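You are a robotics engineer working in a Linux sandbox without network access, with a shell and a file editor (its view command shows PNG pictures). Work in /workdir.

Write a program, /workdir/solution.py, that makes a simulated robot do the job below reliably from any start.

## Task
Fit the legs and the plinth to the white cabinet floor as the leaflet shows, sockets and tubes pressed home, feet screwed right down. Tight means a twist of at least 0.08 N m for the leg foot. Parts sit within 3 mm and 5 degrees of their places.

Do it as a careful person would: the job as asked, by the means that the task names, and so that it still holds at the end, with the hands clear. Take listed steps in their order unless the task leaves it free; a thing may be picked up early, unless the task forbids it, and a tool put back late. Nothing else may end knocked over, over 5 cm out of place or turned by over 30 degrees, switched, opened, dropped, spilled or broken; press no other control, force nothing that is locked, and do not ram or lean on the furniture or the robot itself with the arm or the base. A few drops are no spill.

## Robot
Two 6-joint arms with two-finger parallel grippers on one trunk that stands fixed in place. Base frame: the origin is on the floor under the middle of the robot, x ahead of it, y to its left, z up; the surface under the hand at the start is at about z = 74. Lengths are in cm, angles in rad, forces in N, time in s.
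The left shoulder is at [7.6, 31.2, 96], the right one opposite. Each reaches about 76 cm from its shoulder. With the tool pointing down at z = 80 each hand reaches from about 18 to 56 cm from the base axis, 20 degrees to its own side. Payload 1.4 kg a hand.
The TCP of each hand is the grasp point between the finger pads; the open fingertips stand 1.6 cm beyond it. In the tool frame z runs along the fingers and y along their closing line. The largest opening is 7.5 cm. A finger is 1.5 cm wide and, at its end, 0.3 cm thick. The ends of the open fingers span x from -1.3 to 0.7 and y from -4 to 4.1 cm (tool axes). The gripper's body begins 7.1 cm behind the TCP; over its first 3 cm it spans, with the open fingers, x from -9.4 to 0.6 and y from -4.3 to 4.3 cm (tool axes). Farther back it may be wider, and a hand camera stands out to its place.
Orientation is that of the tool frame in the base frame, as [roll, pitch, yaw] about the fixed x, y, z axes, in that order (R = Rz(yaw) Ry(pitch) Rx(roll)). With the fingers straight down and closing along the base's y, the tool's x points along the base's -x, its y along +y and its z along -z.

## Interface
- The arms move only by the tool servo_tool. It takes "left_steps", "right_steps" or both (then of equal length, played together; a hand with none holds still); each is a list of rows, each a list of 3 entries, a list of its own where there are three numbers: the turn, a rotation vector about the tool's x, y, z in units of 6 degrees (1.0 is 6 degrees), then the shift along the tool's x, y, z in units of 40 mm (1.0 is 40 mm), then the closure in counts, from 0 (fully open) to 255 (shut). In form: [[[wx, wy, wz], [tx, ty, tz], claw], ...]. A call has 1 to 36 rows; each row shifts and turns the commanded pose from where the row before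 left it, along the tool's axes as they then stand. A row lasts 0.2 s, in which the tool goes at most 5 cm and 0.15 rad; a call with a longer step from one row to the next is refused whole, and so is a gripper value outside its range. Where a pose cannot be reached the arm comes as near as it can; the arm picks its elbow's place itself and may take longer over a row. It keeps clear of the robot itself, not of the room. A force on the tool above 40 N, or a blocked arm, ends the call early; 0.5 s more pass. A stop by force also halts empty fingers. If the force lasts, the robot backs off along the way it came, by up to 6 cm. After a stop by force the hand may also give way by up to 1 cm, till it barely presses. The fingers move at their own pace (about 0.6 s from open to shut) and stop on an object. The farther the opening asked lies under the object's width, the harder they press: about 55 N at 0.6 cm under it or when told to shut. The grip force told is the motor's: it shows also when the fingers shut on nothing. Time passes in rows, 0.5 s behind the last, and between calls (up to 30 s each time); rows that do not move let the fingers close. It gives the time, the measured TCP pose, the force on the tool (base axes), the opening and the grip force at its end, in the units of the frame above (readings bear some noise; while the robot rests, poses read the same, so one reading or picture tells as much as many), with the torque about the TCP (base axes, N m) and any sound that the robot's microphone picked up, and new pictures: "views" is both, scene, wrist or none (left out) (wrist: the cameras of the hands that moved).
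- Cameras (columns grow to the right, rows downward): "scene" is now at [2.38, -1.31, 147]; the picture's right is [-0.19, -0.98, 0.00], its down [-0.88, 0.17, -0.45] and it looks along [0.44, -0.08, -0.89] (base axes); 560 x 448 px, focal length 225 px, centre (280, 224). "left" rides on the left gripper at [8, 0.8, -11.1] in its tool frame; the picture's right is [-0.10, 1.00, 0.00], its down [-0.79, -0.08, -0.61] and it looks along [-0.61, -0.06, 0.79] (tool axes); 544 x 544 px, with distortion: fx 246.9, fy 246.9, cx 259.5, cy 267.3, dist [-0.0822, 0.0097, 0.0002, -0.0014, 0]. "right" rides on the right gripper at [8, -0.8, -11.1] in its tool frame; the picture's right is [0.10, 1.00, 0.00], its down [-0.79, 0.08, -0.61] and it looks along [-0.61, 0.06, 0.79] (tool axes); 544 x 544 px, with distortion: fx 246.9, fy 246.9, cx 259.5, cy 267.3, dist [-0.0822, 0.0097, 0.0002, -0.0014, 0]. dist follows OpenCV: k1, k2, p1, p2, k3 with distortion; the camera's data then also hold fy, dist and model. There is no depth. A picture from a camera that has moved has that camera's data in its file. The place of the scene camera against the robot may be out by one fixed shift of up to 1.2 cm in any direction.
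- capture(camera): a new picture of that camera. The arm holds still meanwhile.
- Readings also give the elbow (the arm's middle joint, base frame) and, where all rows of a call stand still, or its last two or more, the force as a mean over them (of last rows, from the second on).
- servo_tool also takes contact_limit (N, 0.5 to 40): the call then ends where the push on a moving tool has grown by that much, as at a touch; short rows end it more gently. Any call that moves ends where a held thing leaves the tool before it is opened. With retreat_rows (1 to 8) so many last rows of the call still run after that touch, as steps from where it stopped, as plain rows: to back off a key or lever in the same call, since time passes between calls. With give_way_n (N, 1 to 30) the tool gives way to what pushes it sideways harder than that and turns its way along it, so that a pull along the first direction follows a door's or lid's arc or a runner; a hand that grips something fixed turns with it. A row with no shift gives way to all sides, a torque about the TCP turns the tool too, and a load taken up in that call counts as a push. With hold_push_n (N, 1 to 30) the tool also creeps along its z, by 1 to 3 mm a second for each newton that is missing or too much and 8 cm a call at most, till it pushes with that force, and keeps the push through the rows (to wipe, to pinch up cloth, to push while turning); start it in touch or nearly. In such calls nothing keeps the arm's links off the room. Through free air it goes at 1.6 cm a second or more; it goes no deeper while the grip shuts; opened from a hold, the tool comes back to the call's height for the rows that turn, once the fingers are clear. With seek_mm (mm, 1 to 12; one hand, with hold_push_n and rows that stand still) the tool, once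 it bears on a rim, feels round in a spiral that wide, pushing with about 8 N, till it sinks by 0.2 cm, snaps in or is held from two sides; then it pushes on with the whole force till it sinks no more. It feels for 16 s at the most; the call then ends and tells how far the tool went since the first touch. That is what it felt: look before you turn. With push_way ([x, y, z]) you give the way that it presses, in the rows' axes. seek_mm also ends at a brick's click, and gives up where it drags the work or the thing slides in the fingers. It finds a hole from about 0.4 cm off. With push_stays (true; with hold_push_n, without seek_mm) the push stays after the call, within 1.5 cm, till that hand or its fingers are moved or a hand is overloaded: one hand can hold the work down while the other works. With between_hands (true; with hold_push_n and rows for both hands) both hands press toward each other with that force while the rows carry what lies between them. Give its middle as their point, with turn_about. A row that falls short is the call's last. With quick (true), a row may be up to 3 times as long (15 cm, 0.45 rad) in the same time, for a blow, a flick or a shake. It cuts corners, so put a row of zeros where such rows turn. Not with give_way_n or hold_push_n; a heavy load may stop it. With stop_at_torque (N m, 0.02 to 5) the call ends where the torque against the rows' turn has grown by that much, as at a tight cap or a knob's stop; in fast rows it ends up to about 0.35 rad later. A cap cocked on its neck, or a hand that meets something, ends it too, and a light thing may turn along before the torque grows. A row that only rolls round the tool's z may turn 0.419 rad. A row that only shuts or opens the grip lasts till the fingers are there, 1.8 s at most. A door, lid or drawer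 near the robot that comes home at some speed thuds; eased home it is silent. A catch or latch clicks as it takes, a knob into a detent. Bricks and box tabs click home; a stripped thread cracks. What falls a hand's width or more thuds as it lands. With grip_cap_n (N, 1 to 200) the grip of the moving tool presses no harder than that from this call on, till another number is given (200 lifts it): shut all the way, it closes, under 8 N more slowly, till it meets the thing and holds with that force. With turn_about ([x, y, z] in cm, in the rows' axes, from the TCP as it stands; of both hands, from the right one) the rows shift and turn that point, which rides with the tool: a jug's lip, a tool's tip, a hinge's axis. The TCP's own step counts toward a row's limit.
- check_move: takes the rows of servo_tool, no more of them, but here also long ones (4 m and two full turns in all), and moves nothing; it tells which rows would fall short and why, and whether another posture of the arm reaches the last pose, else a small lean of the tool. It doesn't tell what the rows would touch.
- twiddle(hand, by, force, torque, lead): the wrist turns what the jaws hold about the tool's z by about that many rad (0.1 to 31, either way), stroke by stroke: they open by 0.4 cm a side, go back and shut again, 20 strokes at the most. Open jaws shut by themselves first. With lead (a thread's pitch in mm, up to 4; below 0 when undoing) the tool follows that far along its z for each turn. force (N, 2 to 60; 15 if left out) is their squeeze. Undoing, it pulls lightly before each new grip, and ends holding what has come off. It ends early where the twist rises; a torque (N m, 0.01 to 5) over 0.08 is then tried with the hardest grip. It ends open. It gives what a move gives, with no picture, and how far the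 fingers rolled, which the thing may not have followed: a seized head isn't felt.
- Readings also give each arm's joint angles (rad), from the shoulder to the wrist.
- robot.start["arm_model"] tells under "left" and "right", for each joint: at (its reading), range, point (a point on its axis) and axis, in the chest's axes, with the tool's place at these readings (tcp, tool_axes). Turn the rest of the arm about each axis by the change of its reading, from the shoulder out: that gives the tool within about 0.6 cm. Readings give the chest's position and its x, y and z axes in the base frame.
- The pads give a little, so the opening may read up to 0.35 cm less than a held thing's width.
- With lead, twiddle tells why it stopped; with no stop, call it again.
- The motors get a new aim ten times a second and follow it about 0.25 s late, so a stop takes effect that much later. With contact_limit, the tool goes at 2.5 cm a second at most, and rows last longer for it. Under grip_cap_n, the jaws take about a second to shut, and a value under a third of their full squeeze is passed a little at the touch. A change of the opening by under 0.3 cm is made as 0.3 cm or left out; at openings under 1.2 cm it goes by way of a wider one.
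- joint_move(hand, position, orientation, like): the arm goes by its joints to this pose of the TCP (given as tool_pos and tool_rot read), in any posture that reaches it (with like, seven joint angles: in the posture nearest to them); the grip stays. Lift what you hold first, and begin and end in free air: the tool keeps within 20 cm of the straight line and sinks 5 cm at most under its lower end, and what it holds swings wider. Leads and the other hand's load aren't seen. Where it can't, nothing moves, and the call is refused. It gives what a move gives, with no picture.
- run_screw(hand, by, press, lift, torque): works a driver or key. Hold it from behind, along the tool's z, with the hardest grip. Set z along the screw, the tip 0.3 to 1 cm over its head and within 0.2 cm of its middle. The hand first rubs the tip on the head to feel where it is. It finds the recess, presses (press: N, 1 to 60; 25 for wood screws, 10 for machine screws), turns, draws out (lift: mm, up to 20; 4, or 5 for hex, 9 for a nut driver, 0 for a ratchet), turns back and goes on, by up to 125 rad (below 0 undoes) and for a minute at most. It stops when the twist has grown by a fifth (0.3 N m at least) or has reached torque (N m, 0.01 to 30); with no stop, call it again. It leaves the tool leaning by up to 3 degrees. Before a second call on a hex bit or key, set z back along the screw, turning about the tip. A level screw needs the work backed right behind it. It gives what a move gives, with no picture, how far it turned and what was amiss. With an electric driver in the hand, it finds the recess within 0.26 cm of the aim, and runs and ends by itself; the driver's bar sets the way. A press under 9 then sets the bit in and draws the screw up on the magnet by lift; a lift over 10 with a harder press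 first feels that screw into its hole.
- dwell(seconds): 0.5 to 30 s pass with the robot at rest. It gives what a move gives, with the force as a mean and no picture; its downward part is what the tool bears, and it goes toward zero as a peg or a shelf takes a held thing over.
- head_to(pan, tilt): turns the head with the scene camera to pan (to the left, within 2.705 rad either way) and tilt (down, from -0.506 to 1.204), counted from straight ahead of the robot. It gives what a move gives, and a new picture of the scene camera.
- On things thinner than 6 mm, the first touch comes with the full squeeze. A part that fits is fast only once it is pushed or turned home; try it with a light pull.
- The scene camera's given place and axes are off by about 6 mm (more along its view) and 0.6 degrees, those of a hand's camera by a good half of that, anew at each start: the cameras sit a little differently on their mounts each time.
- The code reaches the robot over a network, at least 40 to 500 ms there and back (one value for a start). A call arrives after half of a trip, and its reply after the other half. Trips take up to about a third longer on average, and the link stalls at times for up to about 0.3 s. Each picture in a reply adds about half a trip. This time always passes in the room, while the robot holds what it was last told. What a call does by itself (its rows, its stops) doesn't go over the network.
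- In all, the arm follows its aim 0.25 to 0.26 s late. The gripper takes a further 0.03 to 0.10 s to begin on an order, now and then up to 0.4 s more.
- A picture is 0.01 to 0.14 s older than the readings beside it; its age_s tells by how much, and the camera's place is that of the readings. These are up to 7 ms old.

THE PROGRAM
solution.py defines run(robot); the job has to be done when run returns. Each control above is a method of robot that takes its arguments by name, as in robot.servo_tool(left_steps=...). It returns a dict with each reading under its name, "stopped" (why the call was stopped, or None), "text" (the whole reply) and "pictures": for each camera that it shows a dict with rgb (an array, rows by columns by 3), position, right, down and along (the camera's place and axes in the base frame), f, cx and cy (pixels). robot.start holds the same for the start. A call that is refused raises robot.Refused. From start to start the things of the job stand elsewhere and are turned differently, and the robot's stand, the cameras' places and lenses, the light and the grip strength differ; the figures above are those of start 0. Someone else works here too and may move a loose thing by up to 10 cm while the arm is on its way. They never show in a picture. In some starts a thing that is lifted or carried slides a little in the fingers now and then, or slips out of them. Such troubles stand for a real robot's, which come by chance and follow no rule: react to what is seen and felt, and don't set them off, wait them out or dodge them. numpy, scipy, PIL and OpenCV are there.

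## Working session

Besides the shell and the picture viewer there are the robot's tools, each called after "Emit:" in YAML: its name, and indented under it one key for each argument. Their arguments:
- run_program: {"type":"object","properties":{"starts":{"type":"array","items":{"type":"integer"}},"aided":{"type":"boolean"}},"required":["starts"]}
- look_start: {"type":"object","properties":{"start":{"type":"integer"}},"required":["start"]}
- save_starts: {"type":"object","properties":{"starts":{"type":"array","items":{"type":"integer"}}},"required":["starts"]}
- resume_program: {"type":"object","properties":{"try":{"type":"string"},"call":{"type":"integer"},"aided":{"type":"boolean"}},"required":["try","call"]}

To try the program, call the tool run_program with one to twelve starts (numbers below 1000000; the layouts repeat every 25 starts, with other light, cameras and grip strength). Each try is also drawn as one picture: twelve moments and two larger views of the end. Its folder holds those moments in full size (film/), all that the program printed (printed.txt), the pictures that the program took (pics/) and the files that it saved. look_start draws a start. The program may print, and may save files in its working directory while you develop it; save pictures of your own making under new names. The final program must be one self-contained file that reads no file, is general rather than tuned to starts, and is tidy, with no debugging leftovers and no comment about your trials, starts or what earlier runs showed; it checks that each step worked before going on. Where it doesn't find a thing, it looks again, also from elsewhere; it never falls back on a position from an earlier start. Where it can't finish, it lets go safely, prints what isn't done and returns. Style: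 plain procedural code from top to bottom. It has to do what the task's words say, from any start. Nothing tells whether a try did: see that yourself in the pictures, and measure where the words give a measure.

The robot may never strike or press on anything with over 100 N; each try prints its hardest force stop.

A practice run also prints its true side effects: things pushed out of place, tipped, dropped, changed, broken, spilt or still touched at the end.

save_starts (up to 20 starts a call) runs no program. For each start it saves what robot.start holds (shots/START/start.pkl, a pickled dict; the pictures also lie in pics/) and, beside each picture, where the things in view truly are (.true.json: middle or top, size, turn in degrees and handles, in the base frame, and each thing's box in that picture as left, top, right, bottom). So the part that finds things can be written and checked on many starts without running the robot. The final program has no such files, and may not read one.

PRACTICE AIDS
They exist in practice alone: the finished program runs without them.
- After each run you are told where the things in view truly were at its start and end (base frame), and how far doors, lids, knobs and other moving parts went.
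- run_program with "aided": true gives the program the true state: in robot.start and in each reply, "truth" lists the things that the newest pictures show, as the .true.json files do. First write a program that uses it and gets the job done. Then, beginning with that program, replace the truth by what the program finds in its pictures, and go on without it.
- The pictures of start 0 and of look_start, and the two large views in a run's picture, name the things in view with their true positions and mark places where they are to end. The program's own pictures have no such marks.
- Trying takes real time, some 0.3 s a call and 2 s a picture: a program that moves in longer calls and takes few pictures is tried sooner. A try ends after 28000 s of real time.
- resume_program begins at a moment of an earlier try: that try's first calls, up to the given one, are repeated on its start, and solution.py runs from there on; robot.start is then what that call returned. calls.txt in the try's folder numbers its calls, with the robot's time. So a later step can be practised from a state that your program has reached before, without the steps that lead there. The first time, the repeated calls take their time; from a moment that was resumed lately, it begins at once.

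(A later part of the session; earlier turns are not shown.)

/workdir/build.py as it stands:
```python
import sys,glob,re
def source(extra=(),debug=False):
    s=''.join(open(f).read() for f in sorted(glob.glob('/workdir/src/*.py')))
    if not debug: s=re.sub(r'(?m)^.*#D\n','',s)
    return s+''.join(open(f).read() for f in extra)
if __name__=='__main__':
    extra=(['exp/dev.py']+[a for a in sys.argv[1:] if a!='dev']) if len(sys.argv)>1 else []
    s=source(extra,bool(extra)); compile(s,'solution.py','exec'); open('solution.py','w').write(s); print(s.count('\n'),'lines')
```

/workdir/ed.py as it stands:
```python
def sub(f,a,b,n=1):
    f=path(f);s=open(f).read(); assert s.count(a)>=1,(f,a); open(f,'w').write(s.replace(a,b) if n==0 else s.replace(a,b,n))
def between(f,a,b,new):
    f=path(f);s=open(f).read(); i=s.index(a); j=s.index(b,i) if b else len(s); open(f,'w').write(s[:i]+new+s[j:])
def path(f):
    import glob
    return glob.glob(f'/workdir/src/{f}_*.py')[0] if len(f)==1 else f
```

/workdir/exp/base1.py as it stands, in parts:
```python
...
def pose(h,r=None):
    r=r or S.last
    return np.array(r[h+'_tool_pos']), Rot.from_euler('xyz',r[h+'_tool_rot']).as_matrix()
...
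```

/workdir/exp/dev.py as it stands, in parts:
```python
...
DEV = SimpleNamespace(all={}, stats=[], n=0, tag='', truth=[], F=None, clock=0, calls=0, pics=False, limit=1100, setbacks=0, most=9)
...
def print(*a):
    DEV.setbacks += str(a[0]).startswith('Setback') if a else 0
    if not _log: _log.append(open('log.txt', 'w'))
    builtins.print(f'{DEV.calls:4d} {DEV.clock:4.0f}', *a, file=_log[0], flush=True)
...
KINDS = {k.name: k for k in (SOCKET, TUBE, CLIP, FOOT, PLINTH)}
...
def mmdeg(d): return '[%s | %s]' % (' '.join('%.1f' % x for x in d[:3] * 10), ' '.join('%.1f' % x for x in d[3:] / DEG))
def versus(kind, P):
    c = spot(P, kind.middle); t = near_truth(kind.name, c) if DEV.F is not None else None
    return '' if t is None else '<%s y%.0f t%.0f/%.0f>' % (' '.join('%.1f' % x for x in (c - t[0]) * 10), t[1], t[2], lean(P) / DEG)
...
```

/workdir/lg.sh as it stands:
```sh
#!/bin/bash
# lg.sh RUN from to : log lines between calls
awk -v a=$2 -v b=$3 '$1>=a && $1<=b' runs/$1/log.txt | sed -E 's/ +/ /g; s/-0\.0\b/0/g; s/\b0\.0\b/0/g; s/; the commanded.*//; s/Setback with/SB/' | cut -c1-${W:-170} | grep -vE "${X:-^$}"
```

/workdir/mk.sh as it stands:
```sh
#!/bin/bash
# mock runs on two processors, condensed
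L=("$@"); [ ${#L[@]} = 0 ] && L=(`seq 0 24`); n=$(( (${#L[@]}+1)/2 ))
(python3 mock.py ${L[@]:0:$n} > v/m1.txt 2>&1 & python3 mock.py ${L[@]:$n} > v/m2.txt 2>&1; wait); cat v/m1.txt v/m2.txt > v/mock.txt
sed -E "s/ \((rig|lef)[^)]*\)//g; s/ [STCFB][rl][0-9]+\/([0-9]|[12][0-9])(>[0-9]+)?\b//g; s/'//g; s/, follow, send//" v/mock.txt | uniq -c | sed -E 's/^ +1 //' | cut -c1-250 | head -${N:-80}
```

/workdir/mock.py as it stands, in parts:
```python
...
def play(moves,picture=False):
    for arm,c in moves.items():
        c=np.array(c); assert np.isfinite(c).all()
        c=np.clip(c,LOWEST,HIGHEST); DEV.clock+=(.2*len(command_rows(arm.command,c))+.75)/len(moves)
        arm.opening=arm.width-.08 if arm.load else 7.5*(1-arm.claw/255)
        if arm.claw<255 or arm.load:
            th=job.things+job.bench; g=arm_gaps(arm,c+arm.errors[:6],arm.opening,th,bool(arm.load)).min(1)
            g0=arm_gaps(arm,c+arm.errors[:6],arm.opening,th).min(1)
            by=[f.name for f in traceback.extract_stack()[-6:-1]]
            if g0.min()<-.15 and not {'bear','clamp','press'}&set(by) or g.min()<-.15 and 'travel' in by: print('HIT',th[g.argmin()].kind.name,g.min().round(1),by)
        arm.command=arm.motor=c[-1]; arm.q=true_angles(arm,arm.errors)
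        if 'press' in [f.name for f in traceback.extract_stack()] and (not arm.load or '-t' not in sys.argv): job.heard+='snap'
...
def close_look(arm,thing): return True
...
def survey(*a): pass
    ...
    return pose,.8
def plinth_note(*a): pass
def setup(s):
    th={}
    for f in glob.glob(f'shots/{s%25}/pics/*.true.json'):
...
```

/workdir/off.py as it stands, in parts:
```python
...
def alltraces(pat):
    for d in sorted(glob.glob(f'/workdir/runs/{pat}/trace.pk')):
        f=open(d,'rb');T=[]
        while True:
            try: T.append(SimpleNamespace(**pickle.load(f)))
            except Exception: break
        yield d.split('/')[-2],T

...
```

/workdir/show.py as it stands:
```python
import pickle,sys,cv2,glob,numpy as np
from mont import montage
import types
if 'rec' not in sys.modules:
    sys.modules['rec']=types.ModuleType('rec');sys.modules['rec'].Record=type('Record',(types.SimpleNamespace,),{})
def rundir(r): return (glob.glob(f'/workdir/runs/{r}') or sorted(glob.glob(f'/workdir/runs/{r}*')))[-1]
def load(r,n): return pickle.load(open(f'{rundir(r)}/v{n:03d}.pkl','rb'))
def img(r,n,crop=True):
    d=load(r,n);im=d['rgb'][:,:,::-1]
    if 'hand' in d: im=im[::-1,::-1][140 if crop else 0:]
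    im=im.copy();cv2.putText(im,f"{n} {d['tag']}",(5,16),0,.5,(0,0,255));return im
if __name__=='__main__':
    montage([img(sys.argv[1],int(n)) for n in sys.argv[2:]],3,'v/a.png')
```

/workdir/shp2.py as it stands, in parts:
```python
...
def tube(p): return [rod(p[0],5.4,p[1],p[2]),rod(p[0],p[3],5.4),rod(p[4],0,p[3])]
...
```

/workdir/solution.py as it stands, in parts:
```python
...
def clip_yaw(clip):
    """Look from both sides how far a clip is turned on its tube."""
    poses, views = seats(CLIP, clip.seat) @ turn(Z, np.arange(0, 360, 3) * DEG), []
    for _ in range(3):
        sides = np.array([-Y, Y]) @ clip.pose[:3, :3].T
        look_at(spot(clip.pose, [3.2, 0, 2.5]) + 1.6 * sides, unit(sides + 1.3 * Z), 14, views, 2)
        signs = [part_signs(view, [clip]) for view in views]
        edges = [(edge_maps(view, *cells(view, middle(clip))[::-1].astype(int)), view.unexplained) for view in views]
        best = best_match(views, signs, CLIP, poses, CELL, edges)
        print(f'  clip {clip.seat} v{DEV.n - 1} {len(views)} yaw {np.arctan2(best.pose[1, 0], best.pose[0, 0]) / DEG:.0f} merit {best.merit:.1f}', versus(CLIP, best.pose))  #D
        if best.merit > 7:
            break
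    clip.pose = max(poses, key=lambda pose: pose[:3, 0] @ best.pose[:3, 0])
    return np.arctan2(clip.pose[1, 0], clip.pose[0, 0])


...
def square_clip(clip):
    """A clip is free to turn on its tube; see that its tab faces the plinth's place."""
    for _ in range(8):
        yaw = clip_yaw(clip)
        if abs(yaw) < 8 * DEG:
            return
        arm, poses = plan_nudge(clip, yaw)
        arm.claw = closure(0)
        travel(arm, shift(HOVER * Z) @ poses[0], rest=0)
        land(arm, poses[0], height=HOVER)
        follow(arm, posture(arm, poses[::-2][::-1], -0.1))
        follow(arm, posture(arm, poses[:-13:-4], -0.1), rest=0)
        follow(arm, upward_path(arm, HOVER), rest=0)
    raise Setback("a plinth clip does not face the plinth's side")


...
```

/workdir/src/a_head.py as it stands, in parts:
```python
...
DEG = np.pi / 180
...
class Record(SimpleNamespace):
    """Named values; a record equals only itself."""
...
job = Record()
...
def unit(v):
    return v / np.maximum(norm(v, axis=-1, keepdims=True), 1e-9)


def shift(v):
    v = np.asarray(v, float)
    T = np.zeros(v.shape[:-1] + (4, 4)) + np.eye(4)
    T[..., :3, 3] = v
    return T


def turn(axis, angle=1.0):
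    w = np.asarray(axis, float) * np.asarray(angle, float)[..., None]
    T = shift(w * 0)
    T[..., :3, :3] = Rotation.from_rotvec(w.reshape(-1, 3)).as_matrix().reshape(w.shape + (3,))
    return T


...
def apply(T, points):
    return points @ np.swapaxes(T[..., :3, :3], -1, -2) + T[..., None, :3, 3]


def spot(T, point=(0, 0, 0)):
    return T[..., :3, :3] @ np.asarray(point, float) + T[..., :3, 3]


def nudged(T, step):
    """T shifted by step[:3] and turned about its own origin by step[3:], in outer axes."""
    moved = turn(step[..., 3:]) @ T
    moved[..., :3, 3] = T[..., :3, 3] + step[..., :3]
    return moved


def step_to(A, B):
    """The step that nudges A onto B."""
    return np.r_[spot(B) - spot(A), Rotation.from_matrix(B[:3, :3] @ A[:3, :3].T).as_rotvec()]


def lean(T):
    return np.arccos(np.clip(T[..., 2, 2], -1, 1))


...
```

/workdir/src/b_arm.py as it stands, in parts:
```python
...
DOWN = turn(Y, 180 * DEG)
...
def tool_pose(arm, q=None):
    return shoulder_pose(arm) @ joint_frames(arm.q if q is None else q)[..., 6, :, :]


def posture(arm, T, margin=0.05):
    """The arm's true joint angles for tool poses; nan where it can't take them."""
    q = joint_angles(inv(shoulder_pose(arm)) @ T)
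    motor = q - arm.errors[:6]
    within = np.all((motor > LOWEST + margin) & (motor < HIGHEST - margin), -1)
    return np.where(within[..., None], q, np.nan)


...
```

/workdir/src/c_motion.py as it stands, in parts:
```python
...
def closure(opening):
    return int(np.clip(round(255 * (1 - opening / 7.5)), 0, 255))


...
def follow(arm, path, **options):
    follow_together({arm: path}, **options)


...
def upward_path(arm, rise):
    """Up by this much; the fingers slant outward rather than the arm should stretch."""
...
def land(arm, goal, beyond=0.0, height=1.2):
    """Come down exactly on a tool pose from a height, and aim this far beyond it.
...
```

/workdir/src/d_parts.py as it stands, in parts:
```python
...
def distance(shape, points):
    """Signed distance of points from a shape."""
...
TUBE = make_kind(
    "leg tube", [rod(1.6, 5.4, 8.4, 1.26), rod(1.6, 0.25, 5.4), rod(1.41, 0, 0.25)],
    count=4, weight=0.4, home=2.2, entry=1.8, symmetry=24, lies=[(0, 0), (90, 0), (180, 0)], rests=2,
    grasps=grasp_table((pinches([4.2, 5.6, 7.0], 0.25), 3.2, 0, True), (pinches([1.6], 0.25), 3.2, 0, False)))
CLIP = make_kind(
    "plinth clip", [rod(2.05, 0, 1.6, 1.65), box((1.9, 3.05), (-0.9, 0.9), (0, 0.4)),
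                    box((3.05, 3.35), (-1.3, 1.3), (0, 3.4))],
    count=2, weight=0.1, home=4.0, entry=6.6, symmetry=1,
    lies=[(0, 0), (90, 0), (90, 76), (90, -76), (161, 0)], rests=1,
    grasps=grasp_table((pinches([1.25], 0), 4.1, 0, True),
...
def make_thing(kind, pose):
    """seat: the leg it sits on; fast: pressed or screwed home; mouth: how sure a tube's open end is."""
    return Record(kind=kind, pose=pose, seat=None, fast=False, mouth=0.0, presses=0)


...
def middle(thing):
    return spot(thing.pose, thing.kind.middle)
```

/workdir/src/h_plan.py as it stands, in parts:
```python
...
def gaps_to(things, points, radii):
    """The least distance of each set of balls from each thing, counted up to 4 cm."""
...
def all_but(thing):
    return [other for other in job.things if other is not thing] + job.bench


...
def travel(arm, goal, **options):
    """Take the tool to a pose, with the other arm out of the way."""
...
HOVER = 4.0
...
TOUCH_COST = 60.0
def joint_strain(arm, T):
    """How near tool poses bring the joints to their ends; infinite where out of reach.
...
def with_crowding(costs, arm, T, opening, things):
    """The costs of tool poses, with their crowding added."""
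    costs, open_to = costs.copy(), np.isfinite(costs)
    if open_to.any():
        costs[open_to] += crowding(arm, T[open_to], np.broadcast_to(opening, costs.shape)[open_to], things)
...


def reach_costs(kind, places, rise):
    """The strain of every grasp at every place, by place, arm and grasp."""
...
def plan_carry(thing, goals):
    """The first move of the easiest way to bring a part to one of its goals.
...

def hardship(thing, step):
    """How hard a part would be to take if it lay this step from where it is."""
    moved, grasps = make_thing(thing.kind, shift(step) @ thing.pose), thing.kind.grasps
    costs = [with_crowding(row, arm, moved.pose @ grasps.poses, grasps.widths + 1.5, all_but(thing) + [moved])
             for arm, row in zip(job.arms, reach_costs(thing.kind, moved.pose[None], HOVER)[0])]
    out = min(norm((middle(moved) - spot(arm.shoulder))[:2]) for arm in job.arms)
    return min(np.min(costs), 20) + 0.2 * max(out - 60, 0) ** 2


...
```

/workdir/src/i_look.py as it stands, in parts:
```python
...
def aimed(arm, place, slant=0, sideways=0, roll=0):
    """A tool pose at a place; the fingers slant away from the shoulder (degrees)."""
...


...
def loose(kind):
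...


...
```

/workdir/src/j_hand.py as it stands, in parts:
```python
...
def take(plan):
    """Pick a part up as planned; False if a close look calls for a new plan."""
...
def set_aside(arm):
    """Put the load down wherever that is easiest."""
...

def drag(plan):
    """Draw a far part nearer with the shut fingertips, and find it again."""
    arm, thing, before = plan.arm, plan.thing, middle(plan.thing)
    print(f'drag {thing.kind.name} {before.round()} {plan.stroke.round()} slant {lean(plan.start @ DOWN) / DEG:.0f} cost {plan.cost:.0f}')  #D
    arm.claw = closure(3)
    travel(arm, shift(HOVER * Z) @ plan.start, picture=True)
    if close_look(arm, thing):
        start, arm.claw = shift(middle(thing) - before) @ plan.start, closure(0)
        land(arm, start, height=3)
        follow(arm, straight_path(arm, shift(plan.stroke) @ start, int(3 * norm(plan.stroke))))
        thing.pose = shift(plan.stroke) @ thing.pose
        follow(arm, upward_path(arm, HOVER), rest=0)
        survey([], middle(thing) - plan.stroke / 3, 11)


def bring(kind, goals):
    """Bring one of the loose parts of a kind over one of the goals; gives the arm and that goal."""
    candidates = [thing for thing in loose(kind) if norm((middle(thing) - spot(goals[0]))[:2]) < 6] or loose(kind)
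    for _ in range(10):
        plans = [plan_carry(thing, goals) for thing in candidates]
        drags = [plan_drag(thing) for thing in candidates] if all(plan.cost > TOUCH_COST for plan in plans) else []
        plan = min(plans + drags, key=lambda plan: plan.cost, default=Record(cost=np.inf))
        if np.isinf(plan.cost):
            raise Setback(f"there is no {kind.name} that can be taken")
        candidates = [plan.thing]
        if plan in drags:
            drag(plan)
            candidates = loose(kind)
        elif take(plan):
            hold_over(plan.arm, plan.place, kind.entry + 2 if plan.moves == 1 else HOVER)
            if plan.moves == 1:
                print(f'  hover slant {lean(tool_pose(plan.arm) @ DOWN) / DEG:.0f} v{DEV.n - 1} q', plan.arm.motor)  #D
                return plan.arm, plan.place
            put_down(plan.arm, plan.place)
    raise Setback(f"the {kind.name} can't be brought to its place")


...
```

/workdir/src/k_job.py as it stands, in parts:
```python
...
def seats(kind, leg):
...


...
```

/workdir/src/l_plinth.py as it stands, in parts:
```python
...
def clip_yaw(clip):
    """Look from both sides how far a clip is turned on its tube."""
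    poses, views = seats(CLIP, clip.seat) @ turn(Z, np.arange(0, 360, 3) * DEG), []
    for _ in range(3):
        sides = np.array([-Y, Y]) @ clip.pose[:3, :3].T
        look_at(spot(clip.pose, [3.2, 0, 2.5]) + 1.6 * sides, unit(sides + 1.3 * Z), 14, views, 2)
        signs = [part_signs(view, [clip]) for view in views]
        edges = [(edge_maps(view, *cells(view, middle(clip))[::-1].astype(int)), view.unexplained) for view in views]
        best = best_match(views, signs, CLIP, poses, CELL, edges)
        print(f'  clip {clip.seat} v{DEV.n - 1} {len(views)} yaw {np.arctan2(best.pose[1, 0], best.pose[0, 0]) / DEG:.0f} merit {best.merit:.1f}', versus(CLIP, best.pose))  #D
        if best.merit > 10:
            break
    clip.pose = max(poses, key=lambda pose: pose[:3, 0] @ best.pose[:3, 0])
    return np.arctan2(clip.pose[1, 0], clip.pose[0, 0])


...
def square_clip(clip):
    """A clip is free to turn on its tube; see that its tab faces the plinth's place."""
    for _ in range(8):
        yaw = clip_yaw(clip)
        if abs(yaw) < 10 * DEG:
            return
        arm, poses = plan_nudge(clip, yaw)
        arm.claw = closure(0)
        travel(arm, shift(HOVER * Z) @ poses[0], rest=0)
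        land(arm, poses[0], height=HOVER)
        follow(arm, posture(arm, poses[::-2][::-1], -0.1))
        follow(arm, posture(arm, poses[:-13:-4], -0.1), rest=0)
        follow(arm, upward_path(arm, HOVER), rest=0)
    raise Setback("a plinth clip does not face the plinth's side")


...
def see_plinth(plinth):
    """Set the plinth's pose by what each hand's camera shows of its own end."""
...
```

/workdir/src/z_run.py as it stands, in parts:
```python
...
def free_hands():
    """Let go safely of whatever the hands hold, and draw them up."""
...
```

Emit:
resume_program:
  try: "024_start2"
  call: 557
  aided: true

```text
start 2: the program ran to its end; ended at 2300 s after 84 calls; force stops 0; side effects: none; picture: runs/026_start2/film.png
truly, at the start (base frame, cm): plinth clip middle [68.7, -12.0, 75.7], turned -175.0 degrees; plinth clip middle [66.3, -35.9, 75.7], turned -105.0 degrees; plinth board middle [49.0, -45.6, 78.9], turned -180.0 degrees; leg socket middle [34.6, 23.5, 75.6], turned -11.0 degrees; leg tube middle [53.9, 21.8, 75.6], turned 87.0 degrees; leg foot middle [49.1, -53.1, 75.7], turned 129.0 degrees; leg socket middle [46.4, 38.5, 75.6], turned 142.0 degrees; leg tube middle [66.4, 23.5, 75.6], turned 41.0 degrees; leg foot middle [56.6, -26.5, 75.7], turned -152.0 degrees; leg socket middle [46.9, 16.3, 75.6], turned -14.0 degrees; leg tube middle [60.6, 32.2, 75.6], turned 134.0 degrees; leg foot middle [28.9, -33.8, 75.7], turned 60.0 degrees; leg socket middle [43.3, 28.1, 75.6], turned 3.0 degrees; leg tube middle [65.5, 46.1, 75.6], turned 40.0 degrees; leg foot middle [53.3, -39.3, 75.7], turned -98.0 degrees; cabinet floor middle [49.5, -4.0, 74.9], turned -90.0 degrees
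truly, at the end (base frame, cm): plinth clip middle [55.4, 6.5, 79.7], turned -90.0 degrees; plinth clip middle [55.3, -14.5, 79.7], turned -90.0 degrees; plinth board middle [58.5, -4.0, 80.7], turned -90.0 degrees; leg socket middle [54.6, -14.5, 76.5], turned -90.0 degrees; leg tube middle [54.6, -14.5, 80.4], turned -116.0 degrees; leg foot middle [40.9, 6.5, 84.2], turned 13.0 degrees; leg socket middle [54.7, 6.5, 76.5], turned -90.0 degrees; leg tube middle [40.9, -14.5, 80.4], turned -165.0 degrees; leg foot middle [54.7, 6.5, 84.2], turned -126.0 degrees; leg socket middle [41.0, 6.5, 76.5], turned -90.0 degrees; leg tube middle [40.9, 6.5, 80.4], turned 170.0 degrees; leg foot middle [40.9, -14.5, 84.2], turned 48.0 degrees; leg socket middle [40.9, -14.5, 76.5], turned -90.0 degrees; leg tube middle [54.7, 6.5, 80.4], turned -135.0 degrees; leg foot middle [54.6, -14.5, 84.2], turned 94.0 degrees
```

```bash
cd /workdir; W=170 ./lg.sh 026_start2 570 700 | head -60
```

```text
 573 2054 clip 0 v116 2 yaw 6 merit 18.3 <0.5 1.7 0 y-87 t0/0>
 578 2074 clip 1 v118 2 yaw 45 merit 25.7 <-1.4 1.6 0 y-43 t0/0>
 578 2074 nudge left cost 4.0 z [ 0.31 -0.85 -0.42] y [ 0.74 0.49 -0.45] 32
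 591 2124 clip 1 v120 2 yaw 9 merit 14.4 <-0.6 1.0 0 y-84 t0/0>
 591 2124 nudge left cost 3.5 z [ 0.13 -0.75 -0.64] y [ 0.8 0.47 -0.38] 25
 604 2173 clip 1 v122 2 yaw 9 merit 15.4 <-0.6 -1.0 0 y-86 t0/0>
 604 2173 nudge left cost 3.5 z [ 0.13 -0.75 -0.64] y [ 0.8 0.47 -0.38] 25
 617 2224 clip 1 v124 2 yaw -6 merit 8.4 <-2.5 -0.7 0 y-86 t0/0>
 617 2224 fork left 12 55 cost 2.1
 619 2231 fork right 15 50 cost 2.0
 623 2241 see v126 [0.61 0.65] [1.4 -0.7 -1.0 | 0.5 -0.1 0.3] seat [-114.1 -0.7 -1.0 | 0.5 -0.1 0.3] <0.8 1.9 -1.0 y-90 t0/1>
 628 2255 see v128 [0.62 0.75] [-0.7 -2.3 1.0 | -0.4 0.6 -0.3] seat [-114.8 -2.9 0 | 0.1 0.5 0] <0.7 0 0 y-90 t0/1>
 629 2260 bear [-2.86 -0.07 13.2 ] [-1.4 1.1 -3.9 | -0.6 0 -1.1] [1.63, 1.79] [1.8, -4.3]
 629 2260 see v130 [0.64 0.76] [1.6 0.6 0.2 | 0.7 -2.2 0.5] seat [-113.8 1.0 110.3 | 0.6 -2.3 -0.3] <0.2 0.5 0.4 y-90 t1/2>
 630 2265 bear [ 9.75 0. 13.3 ] [-1.5 -2.7 -2.1 | 0.2 0.1 -0.2] [1.63, 1.77] [2.8, -1.1]
 630 2265 see v132 [0.61 0.71] [0.2 -1.3 -0.8 | -0.5 -0.1 -0.3] seat [10.8 -4.0 112.1 | -0.2 0.1 -0.5] <-0.2 0.2 -0.9 y-91 t1/0>
 631 2270 bear [9.75 0. 6.85] [-0.2 1.6 -2.0 | -0.3 -0.2 -0.6] [1.63, 1.75] [2.6, -4.8]
 631 2270 see v134 [0.69 0.71] [0.7 0.2 0.2 | 0 0 0.6] seat [12.5 1.8 48.8 | -0.3 -2.3 0] <0.5 0.1 -0.1 y-90 t1/2>
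 632 2272 bear [9.25 0. 5.65] [-1.9 0 -1.9 | 0 0.5 -0.3] [1.63, 1.75] [4.0, -3.7]
 633 2274 bear [8.15 0. 5.45] [4.2 1.1 1.9 | -0.1 -1.1 0] [1.63, 1.73] [3.8, -6.5]
 634 2277 bear [8.15 0. 3.15] [4.9 -0.9 6.7 | 0 -1.6 -0.2] [1.63, 1.73] [5.4, -3.7]
 634 2277 see v136 [0.67 0.65] [-0.1 -0.2 0.4 | 0 0.6 0.1] seat [0.8 -1.1 20.6 | 0 -3.0 -0.1] <0.2 0 -0.2 y-90 t2/3>
 635 2279 bear [8.55 0. 2.6 ] [-0.8 -0.1 -0.1 | -0.2 -0.1 0.1] [1.63, 1.73] [4.3, -2.0]
 636 2282 bear [8.55 0. 1.2 ] [1.8 -0.5 6.2 | -0.2 -0.6 0.1] [1.63, 1.73] [5.8, -2.1]
 636 2282 see v138 [0.6 0.56] [-0.3 0.7 0 | 0.3 0.6 -0.2] seat [1.5 0.2 0.2 | 0.1 0 -0.1] <0.4 0 0.2 y-90 t0/0>
 639 2288 see v140 [0.64 0.61] [0 0.6 -1.1 | 0.1 -0.3 -0.2] seat [1.4 0.8 -0.9 | 0.2 -0.4 -0.3] <1.1 0.6 -0.9 y-90 t0/0>
 639 2288 True
```

```bash
cd /workdir && python3 - <<'E'
from ed import *
sub('l','abs(yaw) < 8 * DEG','abs(yaw) < 10 * DEG'); sub('l','best.merit > 7:','best.merit > 10:')
E
cat > /tmp/a.py <<'E'
exec(open('off.py').read())
def desc(c,yaw):
    d=np.array(c[:2])-[6,30 if c[1]>0 else -30];return 'r%.1f b%.0f ax%.0f'%(norm(d),np.arctan2(d[1],d[0])/DEG,(yaw-np.arctan2(d[1],d[0])/DEG+90)%180-90)
for s in range(25):
    th={}
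    for f in glob.glob(f'shots/{s}/pics/*.true.json'):
        for t in json.load(open(f))['things']: th[(t['name'],tuple(t['centre']))]=t
    L=[t['name'].split()[1]+' '+desc(t['centre'],t['yaw']) for t in th.values() if t['name'] in KINDS and min(norm(np.array(t['centre'][:2])-[6,y]) for y in (30,-30))>61]
    if L: print(s,' | '.join(L))
for name,T in alltraces('02[24]_start*'):
    for i,t in enumerate(T):
        if t.by[-3]=='drag' and T[i-1].by[-2]=='land':
            p0=spot(T[i-1].tool,[0,0,1.6]);p1=spot(t.tool,[0,0,1.6]);F=load(name,1)['F']
            f=lambda t,p:min([x for x in t.truth if x['name'] in('leg tube','plinth clip')] or [dict(name='? ?',centre=[0,0,0],yaw=0)],key=lambda x:norm(x['centre']-F-p))
            a=f(T[i-2],p0);b=f(T[i+1],p1)
            print(name,t.call,a['name'][-4:],'tip',(p0+F-[0,0,74]).round(1),(p1+F-[0,0,74]).round(1),'from',a['centre'][:2],a['yaw'],'to',b['centre'][:2],b['yaw'])
E
python3 /tmp/a.py
```

```text
0 clip r61.8 b-7 ax70 | tube r68.2 b-18 ax31 | foot r68.7 b-16 ax53 | tube r62.5 b-11 ax79
2 clip r65.2 b16 ax-11 | tube r61.6 b15 ax25
6 tube r70.8 b-21 ax6
7 clip r62.9 b-38 ax38 | clip r70.9 b-16 ax41 | tube r71.2 b-16 ax55 | tube r75.2 b-7 ax-61
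8 tube r61.6 b-13 ax-61
11 tube r72.2 b-7 ax-2 | tube r62.2 b11 ax-43
14 clip r63.3 b12 ax-20 | tube r61.7 b-18 ax24 | foot r62.8 b-16 ax2
15 clip r62.4 b-27 ax16
16 clip r71.8 b-8 ax-74 | tube r67.5 b-19 ax1 | tube r66.9 b-8 ax86
17 clip r64.7 b-13 ax5 | tube r64.9 b-15 ax-62
18 clip r64.3 b-3 ax38 | foot r65.3 b7 ax3 | tube r62.8 b19 ax36
19 clip r73.9 b-6 ax52 | tube r68.0 b-20 ax-19 | tube r74.5 b-1 ax49
20 clip r62.5 b3 ax-4 | tube r64.7 b-15 ax74 | tube r67.4 b-5 ax-35 | foot r61.9 b-11 ax46
21 foot r61.5 b-16 ax13 | tube r65.0 b-16 ax-9
22 tube r63.4 b-27 ax8
23 tube r63.3 b-25 ax-62 | tube r65.7 b-7 ax-26
24 clip r64.6 b-25 ax78
024_start11 271 tube tip [78.  17.8  1.6] [72.4 25.9  1.3] from [77.6, 21.1] -9.0 to [77.8, 23.7] 51.0
024_start11 281 tube tip [78.8 26.8  1.9] [71.8 27.3  1.5] from [77.8, 23.7] 54.0 to [77.7, 23.6] 66.0
024_start11 292 tube tip [80.4 26.5  1.1] [75.6 21.5  1.1] from [77.7, 23.6] 66.0 to [77.5, 23.3] 56.0
024_start11 302 tube tip [78.6 26.9  1.4] [71.6 24.5  1.1] from [77.5, 23.3] 56.0 to [77.3, 22.7] 88.0
024_start16 144 tube tip [75.3 26.1  1.3] [68.1 19.5  1.3] from [72.6, 21.0] -11.0 to [72.5, 17.4] 18.0
024_start19 151 tube tip [69.2  4.2  1.6] [65.9 13.3  0.9] from [69.9, 6.6] 141.0 to [70.8, 8.1] 37.0
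024_start19 197 tube tip [81.4 22.9  2.2] [74.9 30.7  1.1] from [80.5, 28.1] 48.0 to [78.8, 30.3] 146.0
024_start19 209 tube tip [81.1 35.3  1.9] [74.7 28.5  1.7] from [78.8, 30.3] 146.0 to [79.9, 28.7] 148.0
024_start19 221 tube tip [81.1 22.9  1.7] [74.7 30.7  1.1] from [79.9, 28.7] 148.0 to [80.3, 30.9] 91.0
024_start19 232 tube tip [78.4 33.4  1. ] [69.7 29.5  1.5] from [80.3, 30.9] 91.0 to [80.3, 30.9] 95.0
024_start19 242 tube tip [79.3 28.2  1.7] [70.2 32.2  1.3] from [80.3, 30.9] 95.0 to [80.3, 31.0] 87.0
024_start19 252 tube tip [78.8 33.7  0.9] [70.2 29.9  1.2] from [80.3, 31.0] 88.0 to [80.2, 30.9] 96.0
024_start19 265 tube tip [79.2 28.1  0.1] [70.6 32.2  1.5] from [80.2, 30.9] 96.0 to [80.1, 31.1] 79.0
024_start19 299 tube tip [82.  33.8  2.3] [72.4 29.4  1.4] from [80.1, 31.1] 79.0 to [80.0, 28.5] -87.0
024_start19 312 tube tip [78.6 25.7  1.2] [69.8 30.   1.3] from [80.0, 28.5] -87.0 to [80.0, 28.8] -89.0
024_start19 343 tube tip [82.1 25.   2.4] [72.9 29.5  1.5] from [80.4, 27.4] -83.0 to [80.2, 29.5] 83.0
024_start19 352 tube tip [82.2 32.   2.4] [72.8 28.1  1.5] from [80.2, 29.5] 83.0 to [79.9, 27.0] -87.0
024_start19 362 tube tip [81.4 24.8  2.6] [72.2 29.4  1.5] from [79.9, 27.0] -89.0 to [77.4, 27.6] -105.0
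024_start19 442 tube tip [82.  19.9  1.7] [74.  14.   1.5] from [80.3, 14.7] 155.0 to [81.0, 14.4] 155.0
024_start19 455 tube tip [77.8  9.4 -0.6] [77.7 19.   0.9] from [81.0, 14.4] 155.0 to [80.9, 15.9] 144.0
024_start19 469 tube tip [79.6 11.1  1. ] [79.2 20.8  1.8] from [80.9, 15.9] 144.0 to [83.5, 21.2] 130.0
024_start19 480 tube tip [81.2 22.4  2.1] [77.1 13.2  1.4] from [83.5, 21.2] 130.0 to [83.4, 20.9] 139.0
024_start19 490 tube tip [81.  16.6  2. ] [79.7 26.3  2.2] from [83.4, 20.9] 139.0 to [83.7, 21.0] 138.0
024_start19 502 tube tip [80.5 16.7 -0. ] [79.6 26.5  1.3] from [83.7, 21.0] 138.0 to [84.4, 21.7] 134.0
024_start2 258 clip tip [ 68.7 -11.4   1.2] [ 68.4 -21.4   0.9] from [68.6, -12.0] -175.0 to [68.0, -21.3] -160.0
024_start7 186 tube tip [73.7  4.8  1.3] [69.2 13.7  0.9] from [74.5, 10.4] -141.0 to [75.4, 11.4] 118.0
024_start7 225 tube tip [74.4  6.7  1.2] [70.3 15.5  1.3] from [75.4, 11.4] 118.0 to [75.4, 15.4] 100.0
024_start7 239 tube tip [79.4 26.1  2.3] [75.1 17.1  1.4] from [80.6, 20.4] 112.0 to [75.6, 14.2] 100.0
024_start7 250 tube tip [76.5 16.9  0.8] [68.6 11.   1.3] from [75.6, 14.2] 100.0 to [75.9, 12.0] -78.0
024_start7 262 tube tip [74.5  8.1  1.4] [69.9 16.9  1.2] from [75.9, 12.0] -78.0 to [76.0, 13.8] 62.0
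024_start7 271 tube tip [76.  17.   0.8] [66.3 15.   1.2] from [76.0, 13.8] 62.0 to [75.7, 13.4] 79.0
024_start7 292 tube tip [74.  11.   2.2] [65.3 17.3  1.2] from [75.7, 13.4] 79.0 to [75.7, 13.4] 79.0
024_start7 303 tube tip [73.3 11.2  0.6] [65.9 17.4  1.6] from [75.7, 13.4] 79.0 to [75.9, 14.2] 77.0
024_start7 322 tube tip [77.  16.9  1.3] [69.1 11.   1.7] from [75.9, 14.2] 77.0 to [75.8, 13.9] 78.0
024_start7 334 tube tip [73.3 11.7  0.3] [65.6 17.4  1.6] from [75.8, 13.9] 78.0 to [75.8, 13.9] 78.0
024_start7 365 tube tip [75.6 17.   1. ] [67.6 11.2  1. ] from [75.8, 13.9] 78.0 to [75.8, 13.9] 78.0
024_start7 378 tube tip [73.3 11.7  0.7] [65.3 18.   1.4] from [75.8, 13.9] 78.0 to [75.8, 13.9] 78.0
024_start7 388 tube tip [73.6 11.7  1.8] [65.6 17.4  2.2] from [75.8, 13.9] 78.0 to [75.8, 13.9] 78.0
024_start7 401 tube tip [75.2 17.1  0.1] [68.  11.1  2.3] from [75.8, 13.9] 79.0 to [75.8, 13.9] 79.0
024_start7 415 tube tip [77.7 16.5  3.8] [69.  10.5  1.5] from [75.8, 13.9] 79.0 to [75.6, 13.0] 91.0
```

```bash
cd /workdir && cat > /tmp/p.py <<'E'
from ed import *
between('h','def hardship(','','''def hardship(thing, motion):
    """How hard a part would be to take after this motion."""
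    moved, grasps = make_thing(thing.kind, motion @ thing.pose), thing.kind.grasps
    costs = [with_crowding(row, arm, moved.pose @ grasps.poses, grasps.widths + 1.5, all_but(thing) + [moved])
             for arm, row in zip(job.arms, reach_costs(thing.kind, moved.pose[None], HOVER)[0])]
    edges = apply(moved.pose, thing.kind.edges[:, :3])
    out = min(norm((edges - spot(arm.shoulder))[:, :2], axis=1).min() for arm in job.arms)
    return min(np.min(costs), 20) + 0.2 * max(out - 58, 0) ** 2


def tube_drags(tube, inward):
    """A lying tube is drawn along by a push on its crest, or swung round by its near end."""
    axis = tube.pose[:3, 2] * np.sign(tube.pose[:3, 2] @ inward)
    angle = np.arcsin(np.cross(axis, inward)[2])
    behind, pivot = np.sign(angle) * np.cross(axis, Z), shift(middle(tube) - 2 * axis)
    for share in (1, 0.6):
        yield Record(tips=middle(tube) + np.outer([2, 3], axis) + 0.1 * behind + 0.8 * Z, drawbacks=[5, 6], on_top=True,
                     motions=shift(np.outer(np.linspace(0, 7 * share, 7), axis)))
        swings = pivot @ turn(Z, np.linspace(0, share * angle, 7)) @ inv(pivot)
        yield Record(tips=middle(tube) + np.outer([2.5, 3.4], axis) + 2.9 * behind, drawbacks=[0, 3], on_top=False,
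                     motions=swings)


def hooking_drags(thing, inward):
    """Other parts are hooked by a rim or a side."""
    bottom = apply(thing.pose, thing.kind.edges[:, :3])[:, 2].min()
    behind, aside, height = (a.ravel() for a in np.meshgrid(np.arange(-4, 6, 0.5), np.arange(-3, 3.1, 1.5), [0.6, 1.2, 1.8]))
    for length, swerve in product([10, 7, 4], range(-100, 101, 25)):
        way = spot(turn(Z, swerve * DEG), inward)
        tips = middle(thing) * [1, 1, 0] + np.c_[-behind, aside, height + bottom] @ [way, np.cross(Z, way), Z]
        ahead = distance(thing.kind.shape, apply(inv(thing.pose), tips[:, None] + np.outer(np.arange(0, 2.6, 0.1), way)))
        biting = (ahead[:, 0] > 0.6) & (ahead.min(1) < -0.1)
        yield Record(tips=tips[biting], drawbacks=(aside ** 2 + 2 * height ** 2)[biting], on_top=False,
                     motions=shift(np.outer(np.linspace(0, length, 7), way)))


def plan_drag(thing):
    """The easiest stroke of the shut fingertips that moves a far part to where it can be taken."""
    arm = min(job.arms, key=lambda arm: norm(middle(thing) - spot(arm.shoulder)))
    inward = (spot(arm.shoulder) - middle(thing)) * [1, 1, 0]
    edges, others = apply(thing.pose, thing.kind.edges[::3, :3]) + 0.5 * Z, all_but(thing)
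    slant, roll = (a.ravel() for a in np.meshgrid(np.arange(20, 81, 5), [0, -45, 45, -75, 75, -100, 100]))
    best, now = Record(thing=thing, cost=np.inf), hardship(thing, np.eye(4))
    drags = tube_drags if thing.kind is TUBE and abs(thing.pose[2, 2]) < 0.5 else hooking_drags
    for drag in drags(thing, unit(inward)) if norm(inward) > 56 else ():
        drawback = 30 + hardship(thing, drag.motions[-2]) - now
        if drawback > min(best.cost, 25) or gaps_to(others, apply(drag.motions[1:], edges), 0).min() < 0.2:
            continue
        moves = apply(drag.motions, drag.tips) - drag.tips
        hands = aimed(arm, drag.tips[:, None], slant, 0, roll) @ shift(-1.6 * Z)
        poses = (shift(moves)[:, :, None] @ hands).reshape(len(moves), -1, 4, 4)
        costs = drawback + np.add.outer(drag.drawbacks, (slant / 45) ** 2 + (roll / 60) ** 2).ravel()
        for k, weight in [(0, 0.5), (3, 0.05), (6, 0.05)]:
            costs += weight * (joint_strain(arm, poses[k]) + joint_strain(arm, shift(HOVER * Z) @ poses[k]))
            costs = with_crowding(costs, arm, poses[k], 0, others + [thing] * (k == 0 and not drag.on_top))
        if costs.min(initial=np.inf) < best.cost:
            best = Record(thing=thing, cost=costs.min(), arm=arm, poses=poses[:, costs.argmin()], motion=drag.motions[-2])
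    return best


''')
between('j','def drag(plan)','def bring(','''def drag_nearer(plan):
    """Move a far part with the shut fingertips, and find it again."""
    arm, thing, before = plan.arm, plan.thing, middle(plan.thing)
    print(f'drag {thing.kind.name} {before.round()} by {(spot(plan.poses[-1]) - spot(plan.poses[0]))[:2].round()} turn {step_to(np.eye(4), plan.motion)[5] / DEG:.0f} slant {lean(plan.poses[0] @ DOWN) / DEG:.0f} cost {plan.cost:.0f}')  #D
    arm.claw = closure(3)
    travel(arm, shift(HOVER * Z) @ plan.poses[0], picture=True)
    if close_look(arm, thing):
        poses, arm.claw = shift(middle(thing) - before) @ plan.poses, closure(0)
        land(arm, poses[0], height=HOVER)
        print('    landed', mmdeg(step_to(poses[0], tool_pose(arm))), arm.motor)  #D
        path = posture(arm, np.concatenate([nudged(a, np.outer([1 / 3, 2 / 3, 1], step_to(a, b)))
                                            for a, b in zip(poses, poses[1:])]), -0.1)
        follow(arm, path[~np.isnan(path[:, 0])], rest=1)
        thing.pose = plan.motion @ thing.pose
        follow(arm, upward_path(arm, HOVER), rest=0)
        print('    dragged', versus(thing.kind, thing.pose))  #D
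        survey([], (before + 2 * middle(thing)) / 3, 11)


''')
sub('j','            drag(plan)\n','            drag_nearer(plan)\n')
E
python3 /tmp/p.py
python3 - <<'E'
from ed import *
sub('mock.py','def plinth_note(*a): pass','def plinth_note(*a): pass\ndef square_clip(c): pass\ndef see_plinth(p): p.pose=shift(Z*max(1.8-p.pose[2,3],0))@p.pose')
sub('mock.py','7.5*(1-arm.claw/255)\n','7.5*(1-arm.claw/255)\n        if job.squeeze==20: arm.opening=max(arm.opening,arm.width)\n')
sub('mock.py',"{'bear','clamp','press'}","{'bear','press','drag_nearer'}")
E
./mk.sh 7 16 2 19 20 24
```

```text
7 [ 54.5 -14. ]  (leg tub [26 34. 2.] by [-3 6.] tur 0 65 27) () (leg tub [24 40. 2.] by [-3 6.] tur 0 60 30) () (leg tub [20 24. 2.] by [-3 -3. tur 0 55 31) () (leg tub [22 45. 2.] by [-3 6.] tur 0 55 32) () (leg tub [20 51. 2.] by [-6 -4. tur 61 40
16 [ 54.5 -14. ]  (leg tub [18 35. 2.] by [-7 4.] tur -71 40 89) () (pli cli [ 23. -25 2.] by [-7 -2. tur 0 60 8) () 23s/1252
2 [49.5 -4. ]  (pli cli [19 -8. 2.] by [ 0. -10 tur 0 40 18) () 23s/1297
19 [ 54.5 -14. ]  (leg tub [26 42. 2.] by [-5 -5. tur 0 65 24) () (leg tub [22 38. 2.] by [-5 -5. tur 0 55 28) () (pli cli [ 25. -24 2.] by [-1 7.] tur 0 55 38) () (pli cli [ 24. -18 2.] by [-4 5.] tur 0 55 34) () (pli cli [ 20. -14 2.] by [ -2. -10 
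20 [49.5 -9. ]  Tl45/31>45 (pli cli [ 19. -17 2.] by [ -2. -10 tur 0 40 17) () 25s/1335
24 [49.5 -9. ]  (pli cli [ 15. -48 2.] by [-9 -4. tur 0 30 24) () 24s/1288
```

```bash
cd /workdir && cat > exp/e22.py <<'E'
def work():
    DEV.limit = 230; DEV.most = 6
    def out(t): return min(norm((middle(t) - spot(a.shoulder))[:2]) for a in job.arms)
    for kind in (TUBE, CLIP):
        done = []
        for _ in range(12):
            far = [t for t in loose(kind) if out(t) > 62 and all(norm(middle(t) - d) > 2 for d in done)]
            if not far: break
            t = min(far, key=out)
            try:
                plan = plan_carry(t, seats(kind, 1))
                print('far', kind.name, middle(t).round(), 'r%.1f' % out(t), 'cost %.0f' % plan.cost)
                if plan.cost < TOUCH_COST:
                    if take(plan):
                        set_aside(plan.arm)
                    continue
                plan = plan_drag(t)
                if np.isinf(plan.cost): done.append(middle(t)); print('no drag')
                else: drag_nearer(plan)
            except Setback as why:
                print('Setback', why)
                try:
                    free_hands(); survey([], middle(t), 14)
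                except Setback as why: print('Setback', why)
E
python3 build.py exp/e22.py
```

```text
2481 lines
```

Emit:
run_program:
  starts: [7,16,19]
  aided: true

```text
start 7: the program ran to its end; ended at 370 s after 105 calls; force stops 0; side effects: none; picture: runs/027_start7/film.png
truly, at the start (base frame, cm): plinth clip middle [55.3, -69.0, 75.7], turned 0.0 degrees; plinth clip middle [74.2, -49.5, 75.7], turned -155.0 degrees; plinth board middle [54.0, -55.6, 78.9], turned -180.0 degrees; leg socket middle [38.0, 13.6, 75.6], turned 56.0 degrees; leg tube middle [74.5, 10.4, 75.6], turned -141.0 degrees; leg foot middle [61.0, -42.5, 75.7], turned 86.0 degrees; leg socket middle [45.7, 30.8, 75.6], turned -40.0 degrees; leg tube middle [63.6, 10.8, 75.6], turned 154.0 degrees; leg foot middle [38.3, -33.3, 75.7], turned -8.0 degrees; leg socket middle [48.1, 9.1, 75.6], turned -107.0 degrees; leg tube middle [80.6, 20.4, 75.6], turned 112.0 degrees; leg foot middle [36.5, -17.1, 75.7], turned -10.0 degrees; leg socket middle [47.2, 20.3, 75.6], turned -93.0 degrees; leg tube middle [56.5, 29.7, 75.6], turned 178.0 degrees; leg foot middle [36.1, -47.5, 75.7], turned -141.0 degrees
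truly, at the end (base frame, cm): plinth clip middle [46.5, -14.1, 77.5], turned -58.0 degrees; plinth clip middle [62.6, -48.8, 75.7], turned -127.0 degrees; plinth board middle [54.0, -55.6, 78.9], turned -180.0 degrees; leg socket middle [38.0, 13.6, 75.6], turned 56.0 degrees; leg tube middle [74.5, 10.4, 75.6], turned -141.0 degrees; leg foot middle [61.0, -42.5, 75.7], turned 86.0 degrees; leg socket middle [45.7, 30.8, 75.6], turned -40.0 degrees; leg tube middle [67.5, 19.4, 75.6], turned -86.0 degrees; leg foot middle [38.3, -33.3, 75.7], turned -8.0 degrees; leg socket middle [48.1, 9.1, 75.6], turned -107.0 degrees; leg tube middle [80.6, 20.4, 75.6], turned 112.0 degrees; leg foot middle [36.5, -17.1, 75.7], turned -10.0 degrees; leg socket middle [47.2, 20.3, 75.6], turned -93.0 degrees; leg tube middle [56.5, 29.7, 75.6], turned 178.0 degrees; leg foot middle [36.1, -47.5, 75.7], turned -141.0 degrees

start 16: the program ran to its end; ended at 332 s after 109 calls; force stops 0; side effects: none; picture: runs/027_start16/film.png
truly, at the start (base frame, cm): plinth clip middle [57.7, -36.9, 75.7], turned 148.0 degrees; plinth clip middle [77.2, -39.4, 75.7], turned -82.0 degrees; plinth board middle [54.0, -55.6, 78.9], turned -180.0 degrees; leg socket middle [42.4, 10.3, 75.6], turned 149.0 degrees; leg tube middle [69.7, 7.6, 75.6], turned -18.0 degrees; leg foot middle [50.4, -38.6, 76.5], turned -90.0 degrees; leg socket middle [40.5, 22.5, 75.6], turned -159.0 degrees; leg tube middle [72.3, 21.2, 75.6], turned 78.0 degrees; leg foot middle [36.0, -12.4, 75.7], turned -106.0 degrees; leg socket middle [57.6, 6.9, 75.6], turned -120.0 degrees; leg tube middle [54.7, 19.5, 75.6], turned -167.0 degrees; leg foot middle [36.5, -35.5,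 75.7], turned -171.0 degrees; leg socket middle [49.4, 27.5, 75.6], turned 176.0 degrees; leg tube middle [55.8, 32.4, 75.6], turned 113.0 degrees; leg foot middle [56.0, -48.1, 75.7], turned 108.0 degrees
truly, at the end (base frame, cm): plinth clip middle [57.7, -36.9, 75.7], turned 148.0 degrees; plinth clip middle [59.6, -14.4, 77.5], turned 122.0 degrees; plinth board middle [54.0, -55.6, 78.9], turned -180.0 degrees; leg socket middle [42.4, 10.3, 75.6], turned 149.0 degrees; leg tube middle [48.5, 39.6, 75.6], turned -90.0 degrees; leg foot middle [50.4, -38.6, 76.5], turned -90.0 degrees; leg socket middle [40.5, 22.5, 75.6], turned -159.0 degrees; leg tube middle [46.5, -13.8, 77.4], turned -150.0 degrees; leg foot middle [36.0, -12.4, 75.7], turned -106.0 degrees; leg socket middle [57.6, 6.9, 75.6], turned -120.0 degrees; leg tube middle [54.7, 19.5, 75.6], turned -167.0 degrees; leg foot middle [36.5, -35.5, 75.7], turned -171.0 degrees; leg socket middle [49.4, 27.5, 75.6], turned 176.0 degrees; leg tube middle [55.8, 32.4, 75.6], turned 113.0 degrees; leg foot middle [56.0, -48.1, 75.7], turned 108.0 degrees; cabinet floor middle [54.5, -14.0, 74.9], turned -90.0 degrees

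start 19: the program ran to its end; ended at 351 s after 107 calls; force stops 0; side effects: none; picture: runs/027_start19/film.png
truly, at the start (base frame, cm): plinth clip middle [65.6, -37.7, 75.7], turned 1.0 degrees; plinth clip middle [79.5, -37.9, 75.7], turned 46.0 degrees; plinth board middle [54.0, -55.6, 78.9], turned -180.0 degrees; leg socket middle [40.3, 10.9, 75.6], turned -122.0 degrees; leg tube middle [69.9, 6.6, 75.6], turned 141.0 degrees; leg foot middle [51.3, -32.8, 75.7], turned -2.0 degrees; leg socket middle [42.3, 30.2, 75.6], turned -156.0 degrees; leg tube middle [62.0, 16.6, 78.2], turned -90.0 degrees; leg foot middle [34.0, -12.1, 75.7], turned -115.0 degrees; leg socket middle [53.5, 9.1, 75.6], turned 66.0 degrees; leg tube middle [61.1, 28.9, 75.6], turned -79.0 degrees; leg foot middle [34.3, -32.6, 75.7], turned 134.0 degrees; leg socket middle [53.4, 21.4, 75.6], turned 69.0 degrees; leg tube middle [80.5, 28.1, 75.6], turned 48.0 degrees; leg foot middle [35.2, -44.8, 75.7], turned 90.0 degrees
truly, at the end (base frame, cm): plinth clip middle [65.6, -37.7, 75.7], turned 1.0 degrees; plinth clip middle [79.5, -37.9, 75.7], turned 46.0 degrees; plinth board middle [54.0, -55.6, 78.9], turned -180.0 degrees; leg socket middle [40.3, 10.9, 75.6], turned -122.0 degrees; leg tube middle [46.8, -14.0, 77.4], turned 21.0 degrees; leg foot middle [51.3, -32.8, 75.7], turned -2.0 degrees; leg socket middle [42.3, 30.2, 75.6], turned -156.0 degrees; leg tube middle [62.0, 16.6, 78.2], turned -90.0 degrees; leg foot middle [34.0, -12.1, 75.7], turned -115.0 degrees; leg socket middle [53.5, 9.1, 75.6], turned 66.0 degrees; leg tube middle [61.1, 28.9, 75.6], turned -79.0 degrees; leg foot middle [34.3, -32.6, 75.7], turned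 134.0 degrees; leg socket middle [53.4, 21.4, 75.6], turned 69.0 degrees; leg tube middle [77.2, 25.0, 75.6], turned 176.0 degrees; leg foot middle [35.2, -44.8, 75.7], turned 90.0 degrees; cabinet floor middle [54.5, -14.0, 74.9], turned -90.0 degrees
```

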